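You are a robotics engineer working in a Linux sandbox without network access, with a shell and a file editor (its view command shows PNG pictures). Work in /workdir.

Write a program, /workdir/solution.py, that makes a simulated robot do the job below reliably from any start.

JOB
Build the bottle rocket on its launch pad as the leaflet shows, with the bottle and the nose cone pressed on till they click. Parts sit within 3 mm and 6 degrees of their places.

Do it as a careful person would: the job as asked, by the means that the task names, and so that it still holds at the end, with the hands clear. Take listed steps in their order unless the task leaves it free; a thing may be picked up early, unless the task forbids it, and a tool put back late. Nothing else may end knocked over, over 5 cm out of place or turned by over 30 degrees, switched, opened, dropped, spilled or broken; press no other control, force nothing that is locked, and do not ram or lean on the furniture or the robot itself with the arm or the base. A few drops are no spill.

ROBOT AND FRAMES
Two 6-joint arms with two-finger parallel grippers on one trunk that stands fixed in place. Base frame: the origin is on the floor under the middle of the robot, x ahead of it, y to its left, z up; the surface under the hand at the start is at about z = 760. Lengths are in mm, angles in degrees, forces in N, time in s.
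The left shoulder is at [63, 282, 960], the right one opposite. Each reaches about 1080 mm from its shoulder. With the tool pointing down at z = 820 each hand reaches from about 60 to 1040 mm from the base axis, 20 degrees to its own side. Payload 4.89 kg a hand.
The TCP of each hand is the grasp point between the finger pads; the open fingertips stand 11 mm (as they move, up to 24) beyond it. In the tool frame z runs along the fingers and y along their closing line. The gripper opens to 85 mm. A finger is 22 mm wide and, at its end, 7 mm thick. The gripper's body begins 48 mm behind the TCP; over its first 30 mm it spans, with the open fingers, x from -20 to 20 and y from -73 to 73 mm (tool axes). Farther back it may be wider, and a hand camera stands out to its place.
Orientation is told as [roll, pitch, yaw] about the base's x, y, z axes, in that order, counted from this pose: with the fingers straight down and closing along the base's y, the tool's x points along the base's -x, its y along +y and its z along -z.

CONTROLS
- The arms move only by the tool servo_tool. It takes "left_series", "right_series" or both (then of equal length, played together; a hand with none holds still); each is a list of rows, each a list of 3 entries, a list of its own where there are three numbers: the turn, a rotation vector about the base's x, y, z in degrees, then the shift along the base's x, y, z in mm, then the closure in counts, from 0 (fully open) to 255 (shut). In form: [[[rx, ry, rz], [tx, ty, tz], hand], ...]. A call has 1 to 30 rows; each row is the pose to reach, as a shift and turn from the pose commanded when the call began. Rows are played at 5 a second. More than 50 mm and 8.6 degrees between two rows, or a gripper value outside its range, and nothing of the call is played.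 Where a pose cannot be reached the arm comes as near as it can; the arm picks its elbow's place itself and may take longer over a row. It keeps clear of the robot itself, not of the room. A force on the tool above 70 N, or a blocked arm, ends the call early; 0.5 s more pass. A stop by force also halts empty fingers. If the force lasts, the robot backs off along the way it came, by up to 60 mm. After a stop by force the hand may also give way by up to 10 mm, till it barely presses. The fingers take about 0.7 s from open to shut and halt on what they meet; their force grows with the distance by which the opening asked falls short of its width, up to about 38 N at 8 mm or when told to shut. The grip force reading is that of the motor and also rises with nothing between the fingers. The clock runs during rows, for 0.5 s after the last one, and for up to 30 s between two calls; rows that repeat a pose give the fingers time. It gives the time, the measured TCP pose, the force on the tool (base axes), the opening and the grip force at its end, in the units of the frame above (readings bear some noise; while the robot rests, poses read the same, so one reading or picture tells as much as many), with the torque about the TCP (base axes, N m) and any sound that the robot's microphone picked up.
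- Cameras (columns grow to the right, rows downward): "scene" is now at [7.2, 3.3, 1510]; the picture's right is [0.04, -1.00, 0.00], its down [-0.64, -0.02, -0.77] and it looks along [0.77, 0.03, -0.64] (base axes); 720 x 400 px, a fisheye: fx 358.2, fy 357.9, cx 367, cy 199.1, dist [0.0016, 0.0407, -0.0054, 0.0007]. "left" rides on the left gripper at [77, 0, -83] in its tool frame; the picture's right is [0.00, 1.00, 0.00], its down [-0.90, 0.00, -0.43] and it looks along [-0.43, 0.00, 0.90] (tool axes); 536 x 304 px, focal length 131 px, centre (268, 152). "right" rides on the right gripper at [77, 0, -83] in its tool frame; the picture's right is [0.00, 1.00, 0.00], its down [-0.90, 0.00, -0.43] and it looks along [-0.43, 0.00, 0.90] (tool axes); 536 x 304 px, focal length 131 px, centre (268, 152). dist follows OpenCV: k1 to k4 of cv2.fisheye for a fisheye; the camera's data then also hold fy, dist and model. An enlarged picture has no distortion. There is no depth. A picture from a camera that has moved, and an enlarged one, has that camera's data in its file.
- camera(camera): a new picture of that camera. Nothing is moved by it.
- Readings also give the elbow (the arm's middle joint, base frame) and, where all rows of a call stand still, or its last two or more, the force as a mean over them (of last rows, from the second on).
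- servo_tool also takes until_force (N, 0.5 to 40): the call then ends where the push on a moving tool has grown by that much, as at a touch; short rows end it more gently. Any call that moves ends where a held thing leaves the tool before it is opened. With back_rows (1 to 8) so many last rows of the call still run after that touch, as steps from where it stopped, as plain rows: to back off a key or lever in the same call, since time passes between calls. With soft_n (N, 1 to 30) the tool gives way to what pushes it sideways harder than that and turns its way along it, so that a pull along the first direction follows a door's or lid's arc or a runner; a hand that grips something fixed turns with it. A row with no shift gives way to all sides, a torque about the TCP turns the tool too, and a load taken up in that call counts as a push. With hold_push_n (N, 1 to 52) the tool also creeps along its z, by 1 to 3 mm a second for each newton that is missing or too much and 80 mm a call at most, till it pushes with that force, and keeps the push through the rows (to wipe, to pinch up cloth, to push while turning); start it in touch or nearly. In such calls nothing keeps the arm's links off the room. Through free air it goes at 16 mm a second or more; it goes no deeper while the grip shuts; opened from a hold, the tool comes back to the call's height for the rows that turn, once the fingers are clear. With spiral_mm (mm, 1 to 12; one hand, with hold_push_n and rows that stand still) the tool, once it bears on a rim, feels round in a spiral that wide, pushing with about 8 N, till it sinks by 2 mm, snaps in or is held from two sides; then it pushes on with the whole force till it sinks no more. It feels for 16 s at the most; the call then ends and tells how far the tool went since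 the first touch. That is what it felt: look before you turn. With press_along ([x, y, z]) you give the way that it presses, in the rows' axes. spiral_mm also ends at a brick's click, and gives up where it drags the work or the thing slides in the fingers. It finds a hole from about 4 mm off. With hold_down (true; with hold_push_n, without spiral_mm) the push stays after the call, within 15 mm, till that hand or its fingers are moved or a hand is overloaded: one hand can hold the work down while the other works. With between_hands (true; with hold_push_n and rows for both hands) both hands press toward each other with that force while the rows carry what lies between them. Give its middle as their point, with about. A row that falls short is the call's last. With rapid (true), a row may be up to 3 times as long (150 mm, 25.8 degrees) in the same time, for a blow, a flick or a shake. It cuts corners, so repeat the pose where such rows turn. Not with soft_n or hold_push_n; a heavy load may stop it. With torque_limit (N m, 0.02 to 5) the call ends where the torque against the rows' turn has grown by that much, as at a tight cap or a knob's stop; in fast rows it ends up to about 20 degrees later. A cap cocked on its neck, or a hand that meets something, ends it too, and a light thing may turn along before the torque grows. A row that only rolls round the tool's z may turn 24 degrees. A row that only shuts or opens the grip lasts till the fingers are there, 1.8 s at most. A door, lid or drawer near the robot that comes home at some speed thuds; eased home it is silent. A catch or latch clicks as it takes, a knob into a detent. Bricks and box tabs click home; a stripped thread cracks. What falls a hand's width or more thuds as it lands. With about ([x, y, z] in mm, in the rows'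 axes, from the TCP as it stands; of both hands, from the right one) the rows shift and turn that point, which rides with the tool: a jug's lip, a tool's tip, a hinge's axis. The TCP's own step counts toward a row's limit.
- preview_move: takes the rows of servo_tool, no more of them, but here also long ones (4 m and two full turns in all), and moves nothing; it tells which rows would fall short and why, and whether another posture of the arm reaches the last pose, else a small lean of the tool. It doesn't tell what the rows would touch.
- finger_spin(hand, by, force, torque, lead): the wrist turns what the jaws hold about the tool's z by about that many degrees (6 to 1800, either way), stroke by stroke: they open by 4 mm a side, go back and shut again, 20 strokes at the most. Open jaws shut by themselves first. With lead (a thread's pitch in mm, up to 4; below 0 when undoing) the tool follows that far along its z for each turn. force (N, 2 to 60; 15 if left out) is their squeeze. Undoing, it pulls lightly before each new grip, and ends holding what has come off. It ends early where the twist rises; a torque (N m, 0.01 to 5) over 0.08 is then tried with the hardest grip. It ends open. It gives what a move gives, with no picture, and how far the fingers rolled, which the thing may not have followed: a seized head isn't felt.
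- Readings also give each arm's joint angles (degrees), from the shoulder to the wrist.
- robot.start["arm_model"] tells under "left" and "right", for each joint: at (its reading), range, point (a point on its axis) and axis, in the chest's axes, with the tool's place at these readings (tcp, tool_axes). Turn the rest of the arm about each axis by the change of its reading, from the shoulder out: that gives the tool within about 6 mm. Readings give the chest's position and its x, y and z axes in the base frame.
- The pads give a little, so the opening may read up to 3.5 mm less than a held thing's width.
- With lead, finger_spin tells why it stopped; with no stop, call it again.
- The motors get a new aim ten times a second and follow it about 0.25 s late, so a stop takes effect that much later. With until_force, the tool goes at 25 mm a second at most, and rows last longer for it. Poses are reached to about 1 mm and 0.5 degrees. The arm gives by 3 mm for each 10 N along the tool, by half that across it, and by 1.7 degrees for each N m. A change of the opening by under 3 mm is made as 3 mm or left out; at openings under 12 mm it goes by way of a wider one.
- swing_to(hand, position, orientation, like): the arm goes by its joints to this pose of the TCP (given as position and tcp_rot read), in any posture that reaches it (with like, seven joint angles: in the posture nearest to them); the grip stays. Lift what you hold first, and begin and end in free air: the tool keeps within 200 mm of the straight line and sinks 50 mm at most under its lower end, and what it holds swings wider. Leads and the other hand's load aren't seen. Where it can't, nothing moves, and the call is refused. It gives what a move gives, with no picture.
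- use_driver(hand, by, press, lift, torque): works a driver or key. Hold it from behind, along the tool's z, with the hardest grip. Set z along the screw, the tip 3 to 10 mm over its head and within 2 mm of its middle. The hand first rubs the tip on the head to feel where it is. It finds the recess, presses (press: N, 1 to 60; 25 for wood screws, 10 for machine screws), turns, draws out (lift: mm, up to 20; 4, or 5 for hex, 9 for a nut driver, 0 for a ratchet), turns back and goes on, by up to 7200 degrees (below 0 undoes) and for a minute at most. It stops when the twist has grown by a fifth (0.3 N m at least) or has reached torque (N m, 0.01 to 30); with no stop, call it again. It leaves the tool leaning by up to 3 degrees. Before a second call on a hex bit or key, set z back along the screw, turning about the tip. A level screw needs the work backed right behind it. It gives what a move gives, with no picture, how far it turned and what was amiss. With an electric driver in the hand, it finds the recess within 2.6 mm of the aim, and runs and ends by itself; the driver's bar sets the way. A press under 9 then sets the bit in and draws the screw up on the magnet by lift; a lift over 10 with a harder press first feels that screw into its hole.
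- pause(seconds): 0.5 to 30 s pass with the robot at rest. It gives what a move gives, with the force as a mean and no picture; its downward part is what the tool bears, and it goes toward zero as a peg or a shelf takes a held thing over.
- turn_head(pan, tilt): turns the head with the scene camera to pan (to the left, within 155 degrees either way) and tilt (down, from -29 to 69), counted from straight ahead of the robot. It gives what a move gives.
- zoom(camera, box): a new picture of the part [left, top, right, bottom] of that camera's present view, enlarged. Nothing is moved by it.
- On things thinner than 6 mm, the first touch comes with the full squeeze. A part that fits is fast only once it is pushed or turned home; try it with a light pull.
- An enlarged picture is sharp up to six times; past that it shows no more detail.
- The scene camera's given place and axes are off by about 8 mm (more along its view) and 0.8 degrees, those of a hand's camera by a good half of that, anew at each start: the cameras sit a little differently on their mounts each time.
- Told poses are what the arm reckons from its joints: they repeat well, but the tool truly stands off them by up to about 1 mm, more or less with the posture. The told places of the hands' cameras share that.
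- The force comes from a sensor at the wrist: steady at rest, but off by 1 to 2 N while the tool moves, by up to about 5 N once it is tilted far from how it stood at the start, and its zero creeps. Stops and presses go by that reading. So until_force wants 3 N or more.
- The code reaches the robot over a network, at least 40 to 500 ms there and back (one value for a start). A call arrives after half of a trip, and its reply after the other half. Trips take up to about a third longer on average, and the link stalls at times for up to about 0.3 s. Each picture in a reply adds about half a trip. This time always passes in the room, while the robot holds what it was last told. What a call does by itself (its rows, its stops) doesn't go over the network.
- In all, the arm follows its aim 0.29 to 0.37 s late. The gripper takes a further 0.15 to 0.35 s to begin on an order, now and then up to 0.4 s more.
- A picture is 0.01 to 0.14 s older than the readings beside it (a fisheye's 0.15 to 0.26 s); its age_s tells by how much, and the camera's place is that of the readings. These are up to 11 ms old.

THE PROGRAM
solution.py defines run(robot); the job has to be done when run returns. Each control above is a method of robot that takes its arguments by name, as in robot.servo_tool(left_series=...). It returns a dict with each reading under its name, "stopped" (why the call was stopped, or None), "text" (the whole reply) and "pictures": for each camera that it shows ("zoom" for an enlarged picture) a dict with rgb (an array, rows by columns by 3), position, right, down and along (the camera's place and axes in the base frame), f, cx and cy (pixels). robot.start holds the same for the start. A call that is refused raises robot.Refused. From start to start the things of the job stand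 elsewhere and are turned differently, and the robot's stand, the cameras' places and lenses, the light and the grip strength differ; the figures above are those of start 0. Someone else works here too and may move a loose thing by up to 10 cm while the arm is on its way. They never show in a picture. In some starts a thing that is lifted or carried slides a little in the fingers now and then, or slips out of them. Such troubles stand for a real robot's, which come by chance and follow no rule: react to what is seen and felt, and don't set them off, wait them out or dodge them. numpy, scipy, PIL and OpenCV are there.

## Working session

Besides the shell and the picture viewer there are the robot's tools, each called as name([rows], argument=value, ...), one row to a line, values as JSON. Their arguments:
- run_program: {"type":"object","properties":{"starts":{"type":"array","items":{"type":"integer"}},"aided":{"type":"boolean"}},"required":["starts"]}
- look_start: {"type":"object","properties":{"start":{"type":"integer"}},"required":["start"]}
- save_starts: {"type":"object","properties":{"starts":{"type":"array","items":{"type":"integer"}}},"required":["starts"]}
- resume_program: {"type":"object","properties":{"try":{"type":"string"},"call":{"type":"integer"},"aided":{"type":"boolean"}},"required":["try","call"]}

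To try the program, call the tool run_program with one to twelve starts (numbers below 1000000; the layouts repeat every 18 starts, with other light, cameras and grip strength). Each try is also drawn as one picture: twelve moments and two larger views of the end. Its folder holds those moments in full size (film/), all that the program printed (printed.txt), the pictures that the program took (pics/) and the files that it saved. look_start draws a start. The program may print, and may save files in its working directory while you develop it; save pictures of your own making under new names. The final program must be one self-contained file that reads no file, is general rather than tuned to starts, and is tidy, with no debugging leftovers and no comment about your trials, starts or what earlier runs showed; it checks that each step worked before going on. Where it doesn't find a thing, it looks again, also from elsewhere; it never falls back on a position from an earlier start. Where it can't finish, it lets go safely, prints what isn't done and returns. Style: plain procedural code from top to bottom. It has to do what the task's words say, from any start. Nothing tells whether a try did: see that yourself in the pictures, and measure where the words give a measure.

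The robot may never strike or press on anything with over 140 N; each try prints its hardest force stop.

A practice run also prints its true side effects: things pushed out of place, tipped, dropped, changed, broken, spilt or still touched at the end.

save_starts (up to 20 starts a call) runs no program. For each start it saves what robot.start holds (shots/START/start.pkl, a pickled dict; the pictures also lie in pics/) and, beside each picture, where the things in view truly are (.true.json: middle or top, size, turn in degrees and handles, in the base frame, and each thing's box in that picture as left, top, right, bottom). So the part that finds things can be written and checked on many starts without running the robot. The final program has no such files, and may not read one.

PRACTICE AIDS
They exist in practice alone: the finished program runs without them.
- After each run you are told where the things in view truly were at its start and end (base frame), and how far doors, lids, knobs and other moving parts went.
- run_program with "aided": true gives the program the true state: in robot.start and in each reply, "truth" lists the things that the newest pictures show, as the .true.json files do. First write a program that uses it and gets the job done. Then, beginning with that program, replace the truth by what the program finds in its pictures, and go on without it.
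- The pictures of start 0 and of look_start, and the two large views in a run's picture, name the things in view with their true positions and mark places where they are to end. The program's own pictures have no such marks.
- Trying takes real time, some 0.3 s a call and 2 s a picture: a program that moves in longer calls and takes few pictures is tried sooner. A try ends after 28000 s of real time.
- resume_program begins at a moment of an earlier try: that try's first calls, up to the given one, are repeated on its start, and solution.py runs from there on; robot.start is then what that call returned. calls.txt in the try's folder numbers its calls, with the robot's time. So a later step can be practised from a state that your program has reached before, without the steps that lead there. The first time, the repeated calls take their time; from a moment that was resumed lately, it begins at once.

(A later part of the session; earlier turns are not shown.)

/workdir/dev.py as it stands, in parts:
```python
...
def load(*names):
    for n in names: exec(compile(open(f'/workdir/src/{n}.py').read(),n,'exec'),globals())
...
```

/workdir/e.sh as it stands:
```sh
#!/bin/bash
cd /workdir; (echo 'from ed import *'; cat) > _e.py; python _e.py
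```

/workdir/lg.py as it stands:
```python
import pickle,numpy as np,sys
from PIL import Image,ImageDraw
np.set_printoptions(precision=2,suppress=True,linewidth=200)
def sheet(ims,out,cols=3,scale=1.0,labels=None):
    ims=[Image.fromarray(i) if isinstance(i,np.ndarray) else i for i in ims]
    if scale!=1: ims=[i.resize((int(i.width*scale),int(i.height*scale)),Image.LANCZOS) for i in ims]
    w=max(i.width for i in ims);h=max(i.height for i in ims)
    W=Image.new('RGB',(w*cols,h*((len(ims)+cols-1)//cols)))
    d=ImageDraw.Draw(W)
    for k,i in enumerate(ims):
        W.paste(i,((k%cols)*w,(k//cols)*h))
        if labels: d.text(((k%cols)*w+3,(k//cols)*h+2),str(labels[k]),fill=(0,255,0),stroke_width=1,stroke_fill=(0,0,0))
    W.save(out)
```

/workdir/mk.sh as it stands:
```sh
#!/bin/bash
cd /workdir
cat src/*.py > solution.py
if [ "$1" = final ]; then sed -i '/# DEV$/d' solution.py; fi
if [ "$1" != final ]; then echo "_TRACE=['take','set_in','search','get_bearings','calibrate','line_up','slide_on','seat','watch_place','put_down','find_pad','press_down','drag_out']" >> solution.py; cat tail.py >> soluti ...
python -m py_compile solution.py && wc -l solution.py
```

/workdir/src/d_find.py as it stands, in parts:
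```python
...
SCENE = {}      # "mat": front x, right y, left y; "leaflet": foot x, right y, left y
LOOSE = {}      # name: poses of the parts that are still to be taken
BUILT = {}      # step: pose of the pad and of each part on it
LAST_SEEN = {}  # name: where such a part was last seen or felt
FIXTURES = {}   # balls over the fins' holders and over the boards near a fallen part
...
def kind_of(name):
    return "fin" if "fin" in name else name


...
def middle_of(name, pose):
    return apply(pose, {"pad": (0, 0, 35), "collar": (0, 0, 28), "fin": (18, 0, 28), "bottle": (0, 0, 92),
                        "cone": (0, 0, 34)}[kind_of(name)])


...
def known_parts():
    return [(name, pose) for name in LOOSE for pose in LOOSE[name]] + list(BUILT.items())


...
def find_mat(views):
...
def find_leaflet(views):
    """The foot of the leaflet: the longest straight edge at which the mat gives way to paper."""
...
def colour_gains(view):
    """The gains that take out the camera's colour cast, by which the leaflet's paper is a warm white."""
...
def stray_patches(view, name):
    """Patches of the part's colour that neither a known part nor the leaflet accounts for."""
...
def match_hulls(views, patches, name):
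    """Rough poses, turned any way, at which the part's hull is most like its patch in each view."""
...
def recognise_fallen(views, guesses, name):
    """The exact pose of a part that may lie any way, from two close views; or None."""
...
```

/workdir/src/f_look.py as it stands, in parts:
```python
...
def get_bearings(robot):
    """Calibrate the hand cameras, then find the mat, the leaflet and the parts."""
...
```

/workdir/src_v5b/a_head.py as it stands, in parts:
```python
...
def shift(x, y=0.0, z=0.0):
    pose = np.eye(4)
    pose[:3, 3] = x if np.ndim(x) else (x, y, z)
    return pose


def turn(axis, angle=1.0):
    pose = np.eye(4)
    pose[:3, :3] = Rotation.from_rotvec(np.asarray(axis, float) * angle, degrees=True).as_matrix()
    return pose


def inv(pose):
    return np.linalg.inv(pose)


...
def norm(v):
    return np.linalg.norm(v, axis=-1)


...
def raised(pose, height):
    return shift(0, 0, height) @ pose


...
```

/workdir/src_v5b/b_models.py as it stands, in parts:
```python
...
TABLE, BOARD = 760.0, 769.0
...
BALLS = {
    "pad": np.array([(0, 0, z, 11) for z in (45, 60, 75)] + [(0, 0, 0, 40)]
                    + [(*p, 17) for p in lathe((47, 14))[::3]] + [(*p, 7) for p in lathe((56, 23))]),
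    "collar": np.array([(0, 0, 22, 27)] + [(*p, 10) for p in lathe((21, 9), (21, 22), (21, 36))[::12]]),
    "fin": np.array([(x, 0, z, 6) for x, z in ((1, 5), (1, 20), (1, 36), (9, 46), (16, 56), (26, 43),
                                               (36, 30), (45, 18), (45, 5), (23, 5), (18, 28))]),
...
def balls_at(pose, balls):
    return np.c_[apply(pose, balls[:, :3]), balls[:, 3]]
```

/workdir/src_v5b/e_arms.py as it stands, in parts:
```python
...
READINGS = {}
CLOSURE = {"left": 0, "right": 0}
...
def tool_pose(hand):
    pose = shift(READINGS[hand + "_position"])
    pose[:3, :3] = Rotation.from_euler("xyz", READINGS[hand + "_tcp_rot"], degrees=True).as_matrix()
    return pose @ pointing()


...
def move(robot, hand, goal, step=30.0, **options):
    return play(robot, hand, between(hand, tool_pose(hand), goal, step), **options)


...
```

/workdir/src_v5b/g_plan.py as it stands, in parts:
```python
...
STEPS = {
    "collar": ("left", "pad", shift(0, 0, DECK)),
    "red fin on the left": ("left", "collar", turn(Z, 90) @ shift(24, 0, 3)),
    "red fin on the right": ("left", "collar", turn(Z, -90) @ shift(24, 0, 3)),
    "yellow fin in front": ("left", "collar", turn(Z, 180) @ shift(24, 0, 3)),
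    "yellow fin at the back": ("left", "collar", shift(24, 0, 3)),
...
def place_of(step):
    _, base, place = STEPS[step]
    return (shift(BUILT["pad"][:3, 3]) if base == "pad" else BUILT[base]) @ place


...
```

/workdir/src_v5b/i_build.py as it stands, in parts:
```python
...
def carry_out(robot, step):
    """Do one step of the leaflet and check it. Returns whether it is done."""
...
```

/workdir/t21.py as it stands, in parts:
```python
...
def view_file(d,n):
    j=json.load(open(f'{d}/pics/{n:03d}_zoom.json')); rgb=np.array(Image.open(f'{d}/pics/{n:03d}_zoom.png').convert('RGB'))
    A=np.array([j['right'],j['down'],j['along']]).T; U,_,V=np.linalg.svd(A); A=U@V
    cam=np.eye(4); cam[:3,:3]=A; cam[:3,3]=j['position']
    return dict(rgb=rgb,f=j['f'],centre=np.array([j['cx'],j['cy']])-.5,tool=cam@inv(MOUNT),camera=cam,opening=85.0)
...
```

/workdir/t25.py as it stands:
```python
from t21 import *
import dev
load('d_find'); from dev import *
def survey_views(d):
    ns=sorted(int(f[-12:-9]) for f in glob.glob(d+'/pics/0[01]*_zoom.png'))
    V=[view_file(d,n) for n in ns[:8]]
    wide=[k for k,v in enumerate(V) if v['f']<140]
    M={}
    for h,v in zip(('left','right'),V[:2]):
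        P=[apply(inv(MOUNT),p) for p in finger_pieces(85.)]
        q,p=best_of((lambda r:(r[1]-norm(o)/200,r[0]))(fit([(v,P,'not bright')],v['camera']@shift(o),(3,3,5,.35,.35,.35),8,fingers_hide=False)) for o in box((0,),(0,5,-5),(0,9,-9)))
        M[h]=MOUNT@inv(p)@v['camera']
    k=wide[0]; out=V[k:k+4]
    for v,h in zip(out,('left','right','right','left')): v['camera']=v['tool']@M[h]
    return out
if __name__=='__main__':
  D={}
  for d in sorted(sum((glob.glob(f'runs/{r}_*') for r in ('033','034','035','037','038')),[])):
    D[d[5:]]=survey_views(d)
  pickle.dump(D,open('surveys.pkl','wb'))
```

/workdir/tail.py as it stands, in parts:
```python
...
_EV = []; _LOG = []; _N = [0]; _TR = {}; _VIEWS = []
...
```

View /workdir/o1.png

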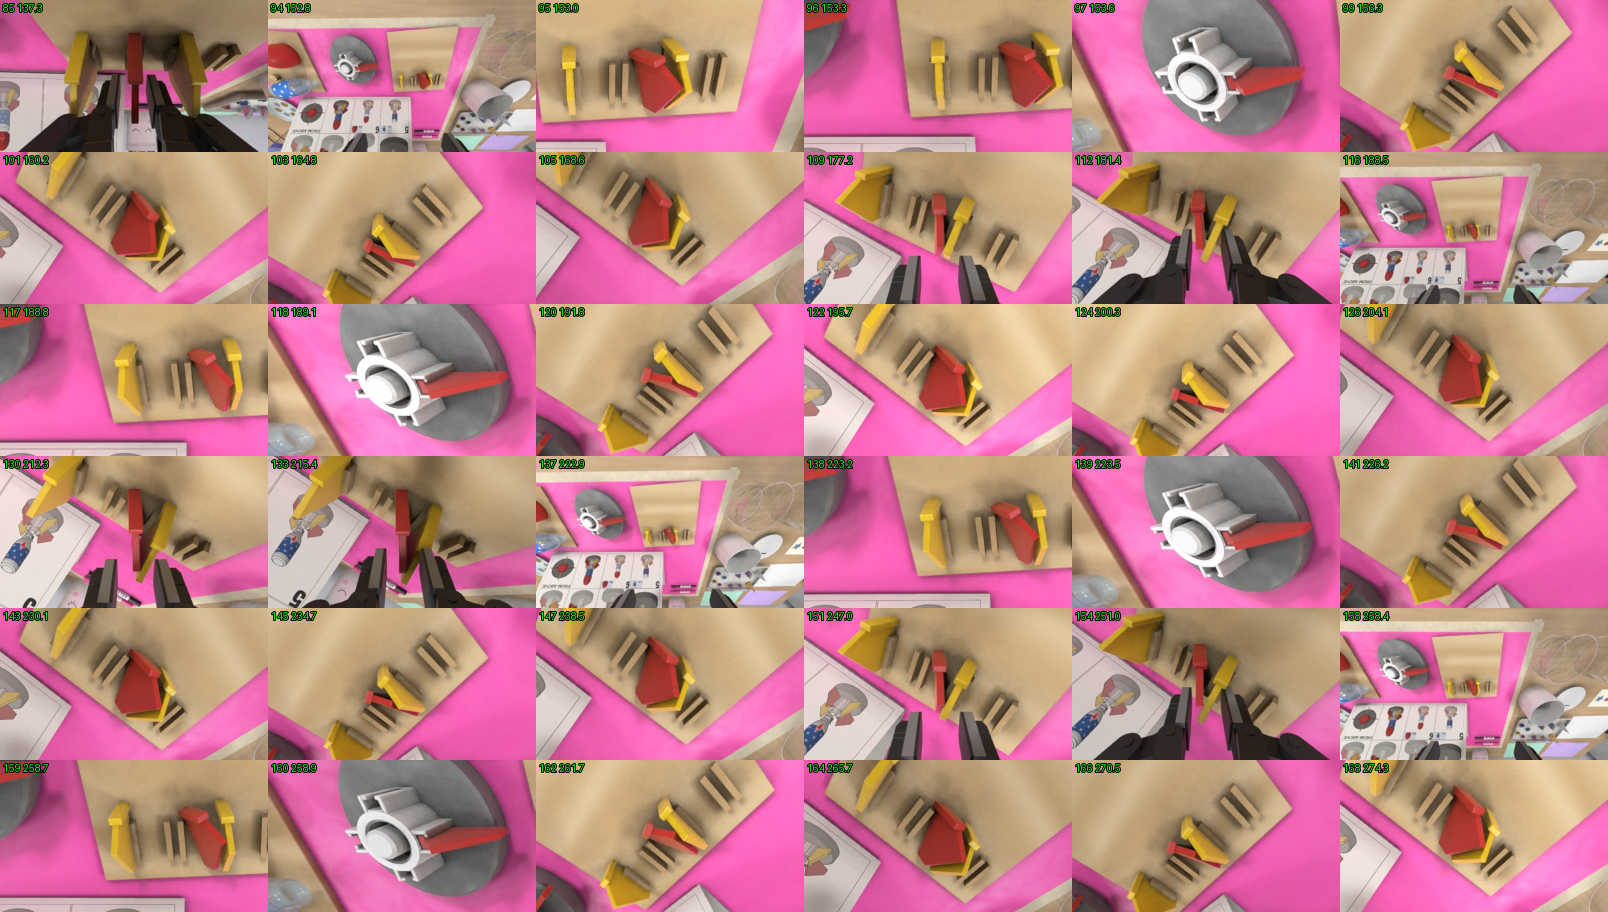

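View /workdir/o2.png

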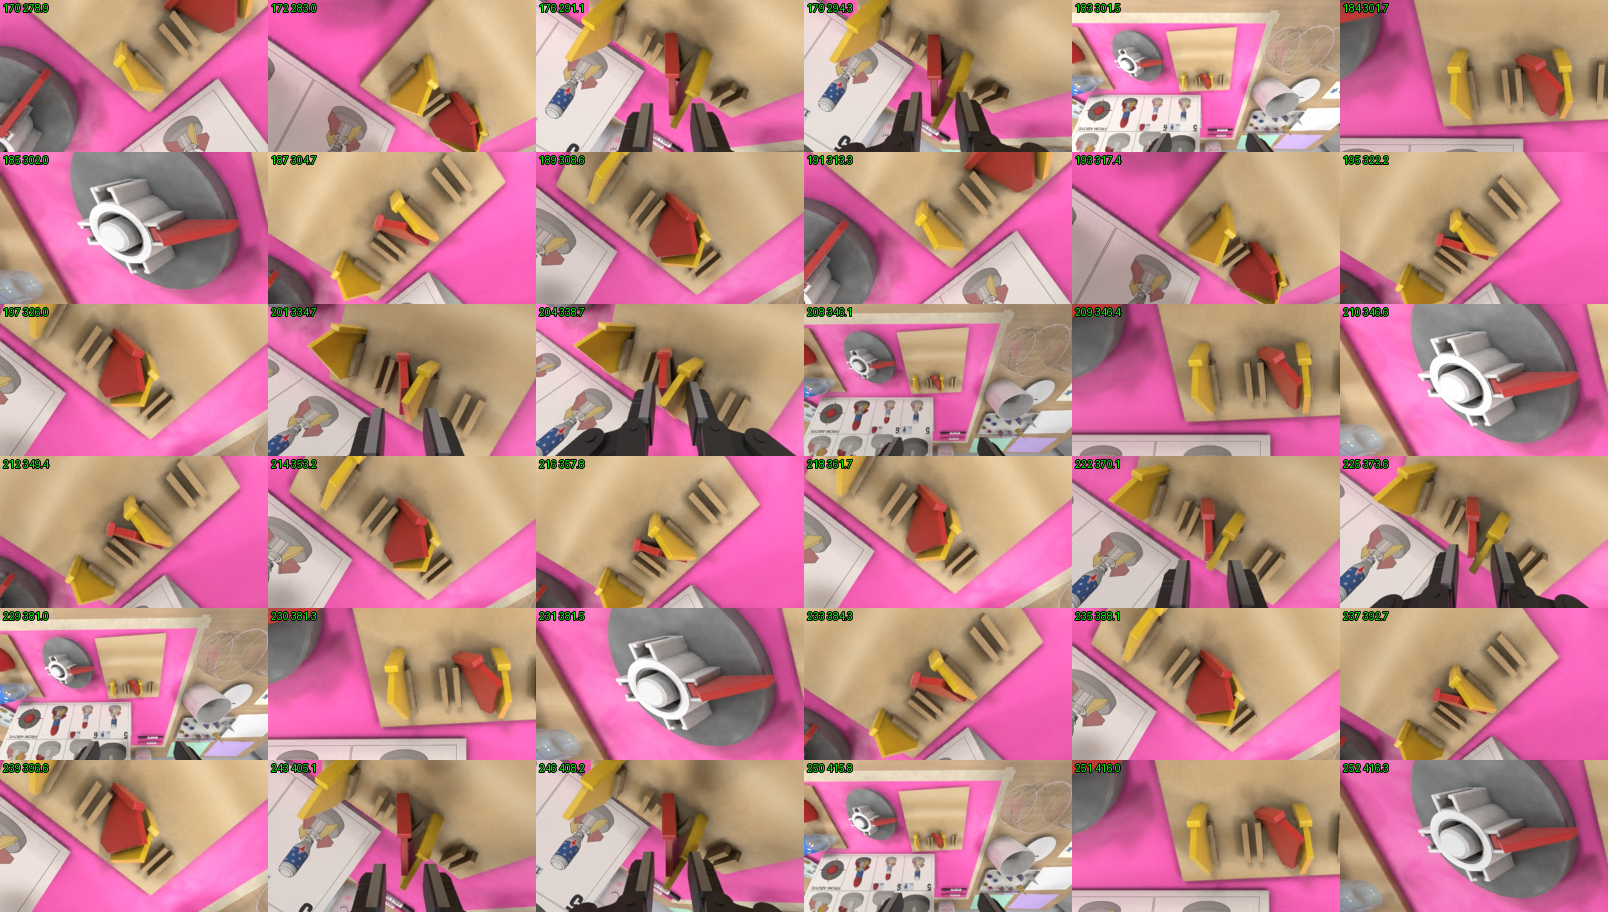

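```bash
cd /workdir && cat > mz.py <<'EOF'
# mz.py RUNDIR t0 t1 : montage of the zoom pictures between two robot times -> o1.png
import glob,cv2,sys,numpy as np
from lg import sheet
from PIL import Image
d='runs/'+sys.argv[1]; t0,t1=map(float,sys.argv[2:4])
fs=sorted(glob.glob(d+'/pics/*_zoom.png'))
zs=[(int(l.split()[0]),l.split()[1]) for l in open(d+'/calls.txt') if l.split()[0].isdigit() and l.split()[-1]=='zoom']
sel=[(f,z) for f,z in zip(fs,zs) if t0<float(z[1])<t1]; print(len(sel))
part=sel[:48]
ims=[cv2.resize(np.array(Image.open(f).convert('RGB')),None,fx=.5,fy=.5,interpolation=cv2.INTER_AREA) for f,z in part]
sheet(ims,'o1.png',cols=6,labels=[f'{z[0]} {z[1]}' for f,z in part])
EOF
python mz.py 040_start66 416 770
```

```text
66
```

View /workdir/o1.png

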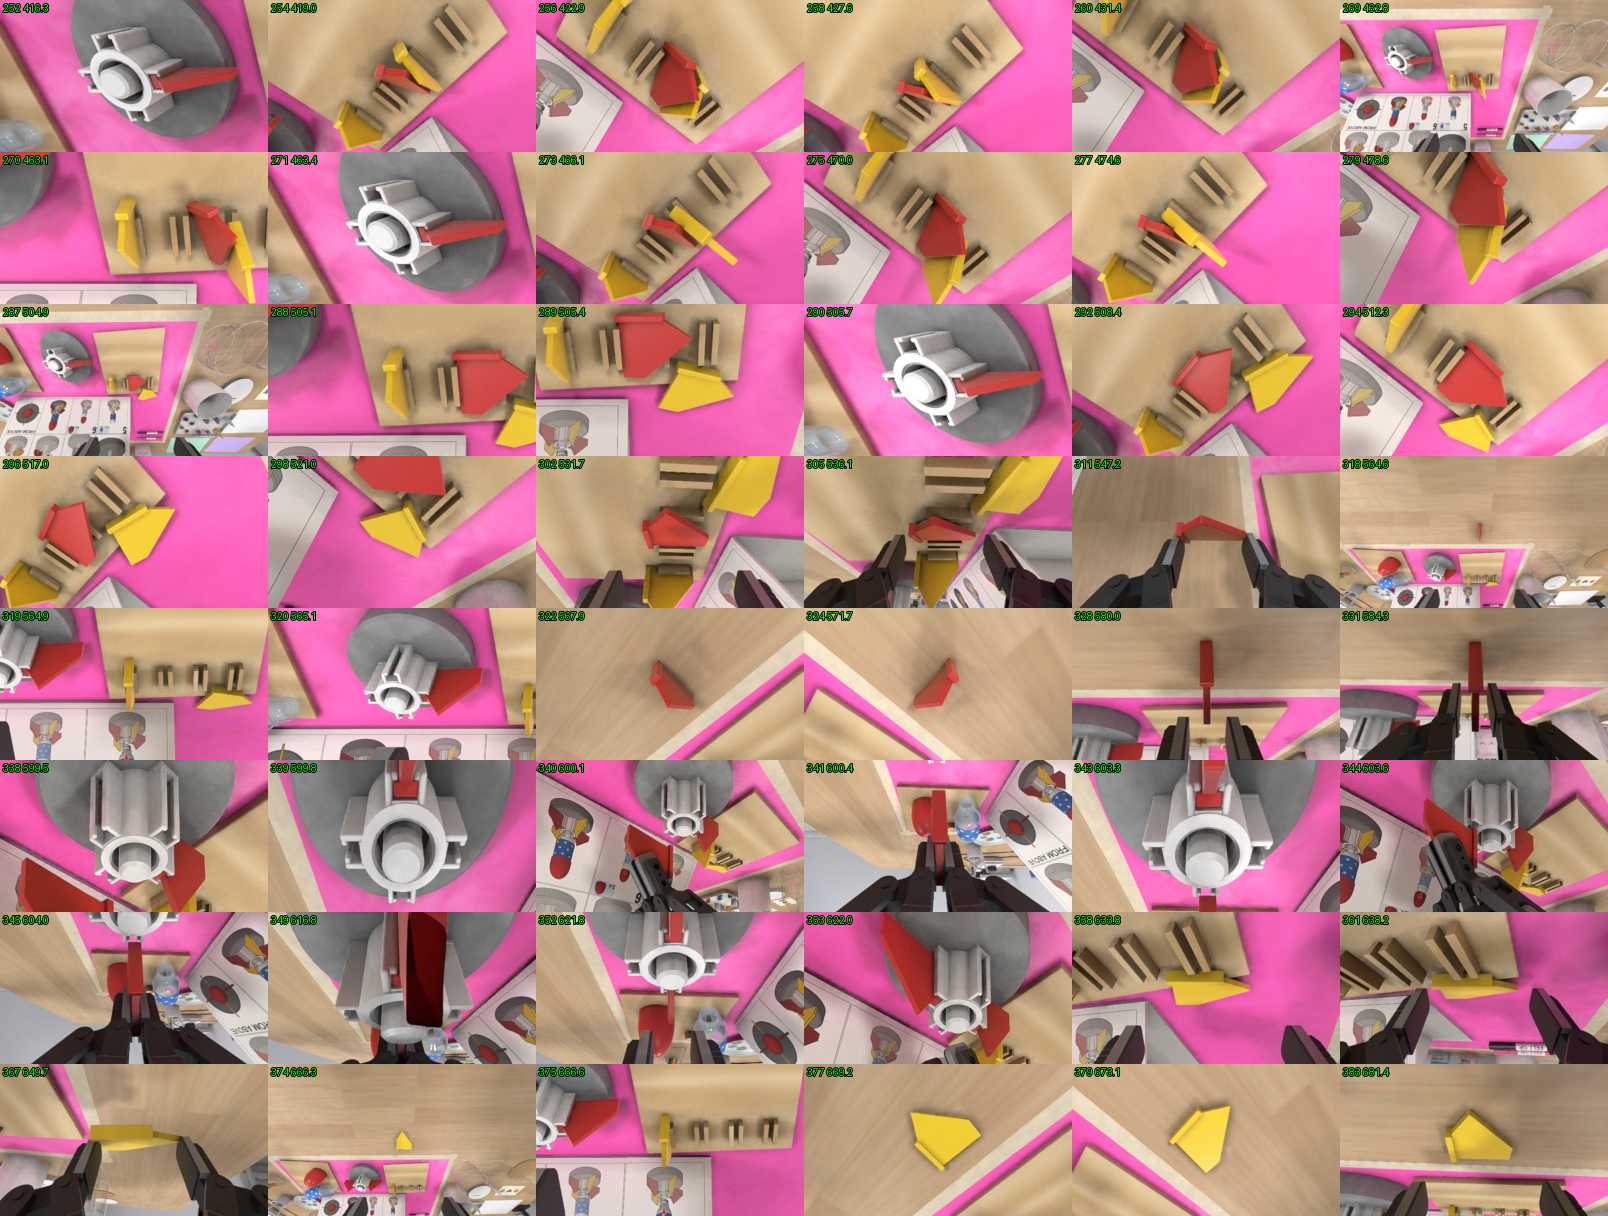

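```bash
cd /workdir && cat t21.py | head -30; cat > t32.py <<'EOF'
from t25 import *
import dev
load('d_find'); from dev import *
d='runs/040_start66'
V=survey_views(d); M=inv(V[3]['tool'])@V[3]['camera']
SCENE['mat']=find_mat(V[:2]); SCENE['leaflet']=find_leaflet(V[2:]); G=colour_gains(V[3])
fs=sorted(int(f[-12:-9]) for f in glob.glob(d+'/pics/*_zoom.png'))
zs=[int(l.split()[0]) for l in open(d+'/calls.txt') if l.split()[0].isdigit() and l.split()[-1]=='zoom']
def view(c):
    v=view_file(d,fs[zs.index(c)]); v['camera']=v['tool']@M; v['rgb']=np.clip(v['rgb']*G,0,255).astype(np.uint8); return v
for name,cs in (('red fin',(99,101)),('yellow fin',(103,105)),('red fin',(120,122)),('yellow fin',(124,126))):
    vs=[view(c) for c in cs]
    P=[min(stray_patches(v,name),key=lambda p:norm(p.mean(0)-(268,152))-cv2.contourArea(p)/50) for v in vs]
    pose=recognise_fallen(vs,match_hulls(vs,P,name),name)
    print(name,None if pose is None else (middle_of(name,pose),pose[:3,2],pose[:3,0]))
EOF
python t32.py
```

```text
from dev import *
import json
def view_file(d,n):
    j=json.load(open(f'{d}/pics/{n:03d}_zoom.json')); rgb=np.array(Image.open(f'{d}/pics/{n:03d}_zoom.png').convert('RGB'))
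    A=np.array([j['right'],j['down'],j['along']]).T; U,_,V=np.linalg.svd(A); A=U@V
    cam=np.eye(4); cam[:3,:3]=A; cam[:3,3]=j['position']
    return dict(rgb=rgb,f=j['f'],centre=np.array([j['cx'],j['cy']])-.5,tool=cam@inv(MOUNT),camera=cam,opening=85.0)
if __name__=='__main__':
  ims=[]
  for d in sorted(glob.glob('runs/028_*')+glob.glob('runs/035_*')):
    ns=sorted(int(f[-12:-9]) for f in glob.glob(d+'/pics/0*_zoom.png'))[:2]
    out=d[5:]
    for n in ns:
        v=view_file(d,n); P=[apply(inv(MOUNT),p) for p in finger_pieces(85.)]
        p,q=fit([(v,P,'not bright')],v['camera'],(3,3,5,.35,.35,.35),8,fingers_hide=False)
        m=inv(v['camera'])@p
        out+=f' | {q:.2f} {m[:3,3].round(1)} {rotvec(m).round(2)}'
        if 'start33' in d: ims.append(draw(v,[(P,0)],p,1.5))
    print(out)
  sheet(ims,'o.png',cols=2)
    rest [0.97, 0.92, 1.07]
red fin (array([899.43, 153.61, 796.69]), array([-0.12,  0.36,  0.92]), array([ 0.94,  0.33, -0.  ]))
    rest [0.96, 0.72]
yellow fin (array([895.44, 167.69, 798.17]), array([-0.01,  0.1 ,  1.  ]), array([1.  , 0.05, 0.  ]))
    rest [0.93, 0.88, 1.04]
red fin (array([898.69, 147.81, 796.21]), array([-0.17,  0.38,  0.91]), array([0.91, 0.41, 0.  ]))
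    rest [0.98, 0.71]
yellow fin (array([896.12, 162.66, 798.2 ]), array([-0.01,  0.1 ,  1.  ]), array([1.  , 0.05, 0.01]))
```

```bash
cd /workdir && ./e.sh <<'EOF'
rep('f','''    return any(kind_of(name) == kind_of(other) and norm(middle_of(name, pose) - middle_of(name, place)) < 22
               for other, place in known_parts())
''','''    return any(norm(middle_of(name, pose) - middle_of(other, place)) < (22 if other.startswith(name) else 4)
               for other, place in known_parts())
''')
EOF
./mk.sh; cat q.sh tail.py | head -80
```

```text
1709 solution.py
#!/bin/bash
./p.sh $@ | grep -v -e '^SEARCH' -e '^ END' | sed -e 's/stopped in row \([0-9]*\) ([a-z]* hand): /@\1 /' -e 's/; the commanded.*one//' -e 's/ t[0-9]*\.[0-9] / /' -e 's/PLAN_PUTTING_RIGHT/PPR/' -e 's/array//g' | cut -c1-170


# ================= dev only
import pickle as _pk, time as _tm, traceback as _tb
np.set_printoptions(precision=1, suppress=True, linewidth=220)
_EV = []; _LOG = []; _N = [0]; _TR = {}; _VIEWS = []
def wrap(a, p): return (a + p / 2) % p - p / 2
def _p(p): return np.r_[p[:3, 3], heading(p[:3, 0]), angle_between(p[:3, 2], Z)]
_call = call
def call(robot, control, **a):
    r = _call(robot, control, **a); _N[0] += 1
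    if r.get('truth'): _TR['t'] = r['truth']
    if control in ('servo_tool', 'pause'):
        h = 'left' if 'left_series' in a else 'right' if 'right_series' in a else _TR.get('h', 'left'); _TR['h'] = h
        o = {k: v for k, v in a.items() if 'series' not in k}
        extra = {k: v for k, v in r.items() if not k.startswith(('left', 'right', 'chest', 'head', 'stopped')) and k not in ('pictures', 'text', 'truth', 'left_mean force', 'stopped', 'time_s') and v}
        print(f"  #{_N[0]} t{r.get('time_s')} {h[0]} n{len(a.get(h+'_series', []))} {o or ''} p{r[h+'_position']} r{r[h+'_tcp_rot']} F{r[h+'_force']} w{r[h+'_grip_width']}/{r[h+'_gripper_force']:.0f}", r['stopped'] or '', extra or '')
        _LOG.append(r['text'])
        if 'left the tool' in (r['stopped'] or ''): _EV.append(f"DROP#{_N[0]}")
        elif r['stopped'] and 'as much as was asked' not in r['stopped']: _EV.append(f"STOP#{_N[0]}")
        if 'spiral_mm' in a: _EV.append(f"spiral#{_N[0]}")
        if r.get('heard'): _EV.append(f"{r['heard']}#{_N[0]}")
    return r
_look = look
def look(robot, hand, point, span):
    v = _look(robot, hand, point, span); v['n'] = _N[0]; v['hand'] = hand; v['truth'] = _TR.get('t'); v['fits'] = []; _VIEWS.append(v); return v
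_TN = {'pad': 'launch pad', 'collar': 'fin collar', 'fin': 'rocket fin', 'cone': 'nose cone', 'bottle': 'rocket bottle'}
_CEN = {'pad': (0, 0, 42.5), 'collar': (0, 0, 22.5), 'fin': (24.1, 0, 31), 'cone': (0, 0, 36), 'bottle': (0, 0, 73.5)}
def _err(v, name, pose):
    k = kind_of(name); c = apply(pose, _CEN[k]); T = [t for t in v.get('truth') or [] if t['name'] == _TN[k]]
    if not T: return ''
    t = min(T, key=lambda t: norm(c - t['centre']))
    return f"err{np.r_[c - t['centre'], wrap(heading(pose[:3, 0]) - t['yaw'], 90) if k in ('fin', 'collar') else 0]} tilt{t.get('tilt')}"
_measure = measure; _Q = [0]
def measure(views, name, pose, *a, **k):
    p, s = _measure(views, name, pose, *a, **k)
    if not _Q[0]:
        print(f"    see#{views[0].get('n')} {name} {_p(p)} moved{(p - pose)[:3, 3]} share {s:.2f} {_err(views[0], name, p)}")
        for view in views: view['fits'].append((name, pose, p, s))
    return p, s
def report(view, sides, name, pose, p, s):
    print(f"    held#{view.get('n')} {name} {_p(p)} moved{(p - pose)[:3, 3]} share {s:.2f} {_err(view, name, p)}")
    if norm((p - pose)[:3, 3]) > 3: _EV.append(f"{name[:3]}{norm((p - pose)[:3, 3]):.0f}#{view.get('n')}")
    for v in [view, *sides]: v['fits'].append((name, pose, p, s))
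_measure_held = measure_held
def measure_held(*a):
    _Q[0] += 1; r = _measure_held(*a); _Q[0] -= 1; return r
_pose_at_place = pose_at_place
def pose_at_place(*a):
    _Q[0] += 1; r = _pose_at_place(*a); _Q[0] -= 1
    if r is not None:
        for v in _VIEWS[-2:]: v['fits'].append((part_of(a[1]), r, r, 1))
    return r
_recognise_fallen = recognise_fallen
def recognise_fallen(views, patches, name):
    _Q[0] += 1; p = _recognise_fallen(views, patches, name)
    if p is not None:
        s = measure(views, name, p, [.01] * 6, 1)[1]
        print(f"    fallen#{views[0].get('n')} {name} {_p(p)} ny{p[2,1]:.2f} share {s:.2f} {_err(views[1], name, p)}")
        for v in views: v['fits'].append((name, p, p, s))
    else: print('    fallen: none')
    _Q[0] -= 1; return p
_recognise = recognise
def recognise(view, name):
    _Q[0] += 1; r = _recognise(view, name); _Q[0] -= 1
    print(f"    rec#{view.get('n')} {name}", *[f"{_p(p)} {_err(view, name, p)}" for p in r])
    view['fits'] += [(name, p, p, 1) for p in r]
    return r
def _trace(n, show=lambda r: r):
    f = globals()[n]
    def g(*a, **k):
        r = f(*a, **k); print(n.upper(), *[x for x in a if isinstance(x, (str, int, float))], '->', show(r))
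        if r is False: _EV.append(f'{n}!#{_N[0]}')
        return r
    globals()[n] = g
for _n in _TRACE:
    if _n in globals(): _trace(_n)
_trace('plan_step', lambda r: r and (r[1][:3, 3], round(angle_between(r[1][:3, 2], -Z))))
```

run_program(starts=[66])

```text
start 66: the program ran to its end; ended at 436 s after 248 calls; force stops 0; side effects: none; picture: runs/041_start66/film.png
truly, at the start (base frame, mm): launch pad middle [849.0, -51.0, 802.0], turned -74.0 degrees; fin collar middle [818.0, 140.0, 791.0], turned -87.0 degrees; rocket fin middle [899.0, 205.0, 800.0], turned 3.0 degrees; rocket fin middle [901.0, 165.0, 800.0], turned 3.0 degrees; rocket fin middle [904.0, 125.0, 800.0], turned 3.0 degrees; rocket fin middle [906.0, 85.0, 800.0], turned 3.0 degrees; rocket bottle middle [920.0, -263.0, 795.0], turned 10.0 degrees; nose cone middle [830.0, -238.0, 805.0], turned -94.0 degrees; glue gun switch middle [865.0, -466.0, 846.0], turned to -12.0 degrees (shut -12.0, open 12.0); rocket second parts board middle [860.0, -278.0, 772.0], turned -94.0 degrees; hot glue stick middle [865.0, -536.0, 865.0], turned 0.0 degrees; hot glue gun middle [865.0, -496.0, 815.0], turned 90.0 degrees
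truly, at the end (base frame, mm): launch pad middle [849.0, -51.0, 802.0], turned -74.0 degrees; fin collar middle [850.0, -51.0, 812.0], turned -91.0 degrees; rocket fin middle [851.0, -3.0, 824.0], turned 89.0 degrees; rocket fin middle [802.0, -51.0, 824.0], turned 179.0 degrees; rocket fin middle [849.0, -99.0, 824.0], turned -91.0 degrees; rocket fin middle [897.0, -52.0, 824.0], turned -1.0 degrees; rocket bottle middle [850.0, -51.0, 892.0], turned 172.0 degrees; nose cone middle [850.0, -51.0, 979.0], turned -83.0 degrees; short bottle sleeve middle [825.0, 355.0, 804.0], turned -90.0 degrees; tall bottle sleeve middle [825.0, 485.0, 817.0], turned -90.0 degrees; glue gun switch middle [865.0, -466.0, 846.0], turned to -12.0 degrees (shut -12.0, open 12.0); rocket second parts board middle [860.0, -278.0, 772.0], turned -94.0 degrees; hot glue stick middle [865.0, -536.0, 865.0], turned 0.0 degrees; hot glue gun middle [865.0, -496.0, 815.0], turned 90.0 degrees
truly, parts that move: glue gun switch turns from -12 (shut) to 12 (open) degrees: -12 at the start, -12 to -12 on the way, -12 at the end; glue gun trigger slides from 0 (shut) to 10 (open) mm: -0 at the start, -0 to -0 on the way, -0 at the end
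                                                                                                                                                                                                                                                                                                                                                                                                                                                                                                                                                                                                                                                                                                                                                                                                                                                                                                                                                                                                                                                                                                                                                                                                                                                                                                                                                                                                                                                                                                                                                                                                                                                                                                                                                                                                                                                                                                                                                                                                                                                                                                                                                                                                                                                                                                                                                                                                                                                                                                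                                                        END ['cone'] 248 yel8#128 snap#204 snap#243
```

```bash
cd /workdir && cat x.sh; for f in x1 x2 x3 x4 x5; do echo "--- $f"; cat $f.py | cut -c1-200; done; sed -n 84,96p runs/040_start66/calls.txt; tail -22 tail.py | cut -c1-200
```

```text
#!/bin/bash
# x.sh file "settings": experiment run() appended
cd /workdir; cat src/*.py $1 > solution.py; echo "$2" >> solution.py; echo "_TRACE=['take','put_down','search','seat','drag_out']" >> solution.py; cat tail.py >> solution.py; python -m py_compile solution.py
--- x1


def run(robot):
    READINGS.update(robot.start)
    rng = np.random.default_rng(int(abs(robot.start['left_position'][0] * 1000 + robot.start['pictures']['left']['rgb'].sum())) + SEED)
    get_bearings(robot)
    step = TEST
    if 'fin' in step:
        carry_out(robot, 'collar')
    else:
        for s in STEPS:
            if s == step: break
            if s in ('collar', 'bottle'): FAKE[s] = BUILT[s] = place_of(s)
    hand, kind = STEPS[step][0], kind_of(step)
    for trial in range(TRIALS + 1):
        n = 0
        while n < 7 and not still_holds(hand):
            n += 1
            if not fetch(robot, step): break
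        _EV.append(f"[{'ok' if still_holds(hand) else 'FAIL'}{n}#{_N[0]}]")
        if not still_holds(hand) or trial == TRIALS: break
        if trial == 0: origin = (tool_pose(hand) @ HELD[hand][1])[:3, 3].copy(); first = tool_pose(hand) @ HELD[hand][1]
        part = rng.choice([0, rng.uniform(0, 0.75)])
        goal = place_of(step)[:3, 3] + (0, 0, DEPTH[kind] + 40)
        p = origin + (goal - origin) * part
        pose = shift(p - first[:3, 3]) @ first if trial else shift(p - origin) @ first
        if kind == 'fin' or kind == 'collar' or kind == 'cone':
            pose = shift(p + (0, 0, 12)) @ turn(Z, heading(first[:3, 0]) + rng.uniform(-90, 90) * part) @ turn((*rng.normal(size=2), 0), TILT)
        best = best_of((merit(hand, [pose @ turn(Z, a) @ inv(HELD[hand][1])], hand_balls(hand), obstacles(hand)), a) for a in TURNS[kind])
        if best: travel(robot, hand, pose @ turn(Z, best[1]) @ inv(HELD[hand][1]))
        if still_holds(hand):
            set_opening(robot, hand, opening_of(hand) + 12)
            LAST_SEEN[part_of(step)] = tool_pose(hand)[:3, 3]; del HELD[hand]
        call(robot, 'pause', seconds=1.5)
        if kind == 'fin' and trial == 0: HIDE.append(LOOSE[part_of(step)][0])
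        print('DROPPED', trial, part)
FAKE = {}; HIDE = []
_plan_step = plan_step
def plan_step(hand, step):
    name = part_of(step); keep = LOOSE.get(name, [])
    if HIDE:
        LOOSE[name] = [p for p in keep if p is not HIDE[0]]; LOOSE['other fin'] = HIDE[:1]
    r = _plan_step(hand, step); LOOSE[name] = keep; LOOSE.pop('other fin', None)
    return r
_ppr = plan_putting_right
def plan_putting_right(hand, name, pose):
    return None if HIDE and pose is HIDE[0] else _ppr(hand, name, pose)
--- x2


# full build with drops injected while carrying; DROPS = {step name prefix: count}
_S = {}
_play = play
def play(robot, hand, poses, **options):
    step = _S.pop('armed', None)
    if step is None or hand not in HELD: return _play(robot, hand, poses, **options)
    poses = list(poses); k = int(_S['rng'].integers(0, max(1, int(len(poses) * UPTO)))) if UPTO > 0 else max(0, len(poses) - int(_S['rng'].integers(0, -UPTO)))
    if k > 22: _play(robot, hand, poses[:k - 3]); poses = poses[k - 3:]; k = 3
    poses = (poses + poses[-1:] * 4)[:k + 4]; here = tool_pose(hand); c = closure_for(opening_of(hand) + 8)
    rows = [[rotvec(p @ inv(here)).tolist(), (p[:3, 3] - here[:3, 3]).tolist(), CLOSURE[hand] if i < k else c] for i, p in enumerate(poses)]
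    call(robot, 'servo_tool', **{hand + '_series': rows}); CLOSURE[hand] = c
    call(robot, 'pause', seconds=1.5)
    LAST_SEEN[HELD[hand][0]] = tool_pose(hand)[:3, 3]; del HELD[hand]
    _EV.append(f"<{step[:3]} z{tool_pose(hand)[2, 3]:.0f}#{_N[0]}>")
    return 'left the tool'
_set_in = set_in
def set_in(robot, step):
    if 'rng' not in _S: _S['rng'] = np.random.default_rng(int(robot.start['pictures']['left']['rgb'].sum()) + SEED)
    key = next((k for k in DROPS if step.startswith(k)), None)
    if key and _S.get(step, 0) < DROPS[key]:
        _S[step] = _S.get(step, 0) + 1; _S['armed'] = step
    r = _set_in(robot, step); _S.pop('armed', None)
    return r
_carry_out = carry_out
def carry_out(robot, step):
    if any(step.startswith(k) for k in SKIP): return True
    return _carry_out(robot, step)
FORCE_DRAG = False
_ppr = plan_putting_right
def plan_putting_right(hand, name, pose):
    if FORCE_DRAG and 'fin' in name and abs(pose[2, 1]) > 0.8 and _S.get('drags', 0) < sum(v for k, v in _S.items() if 'fin' in k): return None
    return _ppr(hand, name, pose)
_drag_out = drag_out
def drag_out(*a):
    _S['drags'] = _S.get('drags', 0) + 1; _EV.append(f"drag#{_N[0]}"); print('DRAG', middle_of(a[2], a[3]), a[5])
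    return _drag_out(*a)
--- x3


# the belief about the pad is shifted before one step's carry, as if the pad had been moved
_S = {}
_set_in = set_in
def set_in(robot, step):
    if 'rng' not in _S:
        _S['rng'] = np.random.default_rng(int(robot.start['pictures']['left']['rgb'].sum()) + SEED)
        _S['at'] = AT[int(_S['rng'].integers(0, len(AT)))]
    if step == _S['at'] and 'done' not in _S:
        _S['done'] = 1; a = _S['rng'].uniform(100, 260); d = _S['rng'].uniform(12, 80)
        m = shift(turn(Z, a)[:3, 0] * d)
        BUILT.update({k: m @ v for k, v in BUILT.items()}); _EV.append(f"<pad {step[:3]} {d:.0f}mm {a:.0f}deg #{_N[0]}>")
    return _set_in(robot, step)
--- x4


# the first calibration view is refused, and chosen parts fail to go on three times
_S = {}
_calibrate = calibrate
def calibrate(robot, hand, lean):
    if lean == 0: return False
    r = _calibrate(robot, hand, lean); m = inv(MOUNT) @ MOUNTS[hand]
    print('CAL', hand, lean, r, inv(m)[:3, 3].round(1), rotvec(inv(m)).round(2)); return r
_slide_on = slide_on
def slide_on(robot, step, angle):
    if step in AT and _S.get(step, 0) < 3:
        _S[step] = _S.get(step, 0) + 1; _EV.append(f"<miss {step[:3]}#{_N[0]}>"); return False
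    return _slide_on(robot, step, angle)
--- x5


_carry_out = carry_out
_put_down = put_down
_S = {'n': 0}
def put_down(robot, hand):
    _S['n'] += 1
    _put_down(robot, hand)
    if _S['n'] >= 4: raise robot.Refused('enough')
_ps = plan_step
def plan_step(hand, step):
    r = _ps(hand, step)
    if r is None:
        import pickle
        pickle.dump(dict(SCENE=SCENE, LOOSE=LOOSE, BUILT=BUILT, FIXTURES=FIXTURES, FAILED=FAILED_GRIPS, R={k: v for k, v in READINGS.items() if k != 'pictures'}), open('state.pkl', 'wb'))
    return r
84 137.1 s servo_tool
85 137.3 s zoom
86 138.6 s servo_tool
87 140.9 s servo_tool
88 142.9 s servo_tool
89 144.4 s servo_tool
90 146.3 s servo_tool
91 148.5 s pause
92 151.0 s servo_tool
93 152.6 s servo_tool
94 152.8 s zoom
95 153.0 s zoom
96 153.3 s zoom
        r = f(*a, **k); print(n.upper(), *[x for x in a if isinstance(x, (str, int, float))], '->', show(r))
        if r is False: _EV.append(f'{n}!#{_N[0]}')
        return r
    globals()[n] = g
for _n in _TRACE:
    if _n in globals(): _trace(_n)
_trace('plan_step', lambda r: r and (r[1][:3, 3], round(angle_between(r[1][:3, 2], -Z))))
_trace('plan_putting_right', lambda r: r and (r[0][:3, 3], r[0][:3, 2], r[1]))
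_travel = travel
def travel(*a, **k):
    r = _travel(*a, **k)
    if r: print('TRAVEL', r)
    return r
_run = run
def run(robot):
    if 'left' not in (robot.start.get('pictures') or {}) or 'right' not in robot.start['pictures']:
        robot.start['pictures'] = {h: robot.camera(camera=h)['pictures'][h] for h in SIDE}
    try: _run(robot)
    except Exception: print(_tb.format_exc())
    keep = ('rgb', 'f', 'centre', 'tool', 'camera', 'opening', 'n', 'hand', 'truth', 'fits', 'covered', 'args')
    _pk.dump(dict(views=[{k: v[k] for k in keep if k in v} for v in _VIEWS], texts=_LOG, scene=SCENE, built=BUILT, loose=LOOSE, mounts=MOUNTS), open('log.pkl', 'wb'))
    print('.' + ' ' * 3000 + 'END', list(BUILT)[-1:], _N[0], *_EV)
```

```bash
cd /workdir && cat > x6.py <<'EOF'


# resume after the slip of the second red fin in try 040_start66
def run(robot):
    READINGS.update(robot.start)
    CLOSURE['left'] = 255
    lost = tool_pose('left')[:3, 3]
    move(robot, 'left', raised(tool_pose('left'), 60))
    get_bearings(robot)
    fins = [shift(x, y, BOARD) @ turn(Z, 3) @ shift(-24.1, 0, 0) for x, y in ((899, 205), (901, 165), (904, 125), (906, 85))]
    for k, pose in enumerate(fins): FIXTURES[f"holder {k}"] = balls_at(pose, BALLS["holder"])
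    LOOSE['yellow fin'] = [fins[1], fins[3]]; LOOSE['red fin'] = []; LOOSE['collar'] = []
    BUILT['collar'] = place_of('collar'); BUILT['red fin on the left'] = place_of('red fin on the left')
    LAST_SEEN['red fin'] = lost
    for step in list(STEPS)[2:5]:
        _EV.append(f"[{step[:3]} {carry_out(robot, step)}#{_N[0]}]")
EOF
./x.sh x6.py ""
```

```text
(no output)
```

resume_program(try="040_start66", call=91)

```text
start 66: the program ran to its end; ended at 499 s after 196 calls; force stops 0; side effects: none; picture: runs/042_start66/film.png
truly, at the start (base frame, mm): launch pad middle [849.0, -51.0, 802.0], turned -74.0 degrees; fin collar middle [818.0, 140.0, 791.0], turned -87.0 degrees; rocket fin middle [899.0, 205.0, 800.0], turned 3.0 degrees; rocket fin middle [901.0, 165.0, 800.0], turned 3.0 degrees; rocket fin middle [904.0, 125.0, 800.0], turned 3.0 degrees; rocket fin middle [906.0, 85.0, 800.0], turned 3.0 degrees; rocket bottle middle [920.0, -263.0, 795.0], turned 10.0 degrees; nose cone middle [830.0, -238.0, 805.0], turned -94.0 degrees; glue gun switch middle [865.0, -466.0, 846.0], turned to -12.0 degrees (shut -12.0, open 12.0); rocket second parts board middle [860.0, -278.0, 772.0], turned -94.0 degrees; hot glue stick middle [865.0, -536.0, 865.0], turned 0.0 degrees; hot glue gun middle [865.0, -496.0, 815.0], turned 90.0 degrees
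truly, at the end (base frame, mm): launch pad middle [849.0, -51.0, 802.0], turned -74.0 degrees; fin collar middle [850.0, -51.0, 812.0], turned -91.0 degrees; rocket fin middle [851.0, -3.0, 824.0], turned 89.0 degrees; rocket fin middle [802.0, -50.0, 824.0], turned 179.0 degrees; rocket fin middle [849.0, -99.0, 824.0], turned -91.0 degrees; rocket fin middle [897.0, -52.0, 824.0], turned -1.0 degrees; rocket bottle middle [920.0, -263.0, 795.0], turned 10.0 degrees; nose cone middle [830.0, -238.0, 805.0], turned -94.0 degrees; leaflet middle [1070.0, -90.0, 893.0], turned -90.0 degrees; rocket first parts board middle [860.0, 143.0, 770.0], turned -86.0 degrees; rocket second parts board middle [860.0, -278.0, 772.0], turned -94.0 degrees; coin middle [1035.0, -379.0, 765.0], turned 60.0 degrees; coin middle [1008.0, -395.0, 765.0], turned 110.0 degrees; marker cap middle [1174.0, 166.0, 767.0], turned -178.0 degrees; coin middle [1062.0, -395.0, 765.0], turned 10.0 degrees; short bottle sleeve middle [825.0, 355.0, 804.0], turned -90.0 degrees
truly, parts that move: glue gun switch turns from -12 (shut) to 12 (open) degrees: -12 at the start, -12 to -12 on the way, -12 at the end; glue gun trigger slides from 0 (shut) to 10 (open) mm: -0 at the start, -0 to -0 on the way, -0 at the end
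                                                                                                                                                                                                                                                                                                                                                                                                                                                                                                                                                                                                                                                                                                                                                                                                                                                                                                                                                                                                                                                                                                                                                                                                                                                                                                                                                                                                                                                                                                                                                                                                                                                                                                                                                                                                                                                                                                                                                                                                                                                                                                                                                                                                                                                                                                                                                                                                                                                                                                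                    END ['yellow fin at the back'] 194 [red True#134] [yel True#164] [yel True#194]
```

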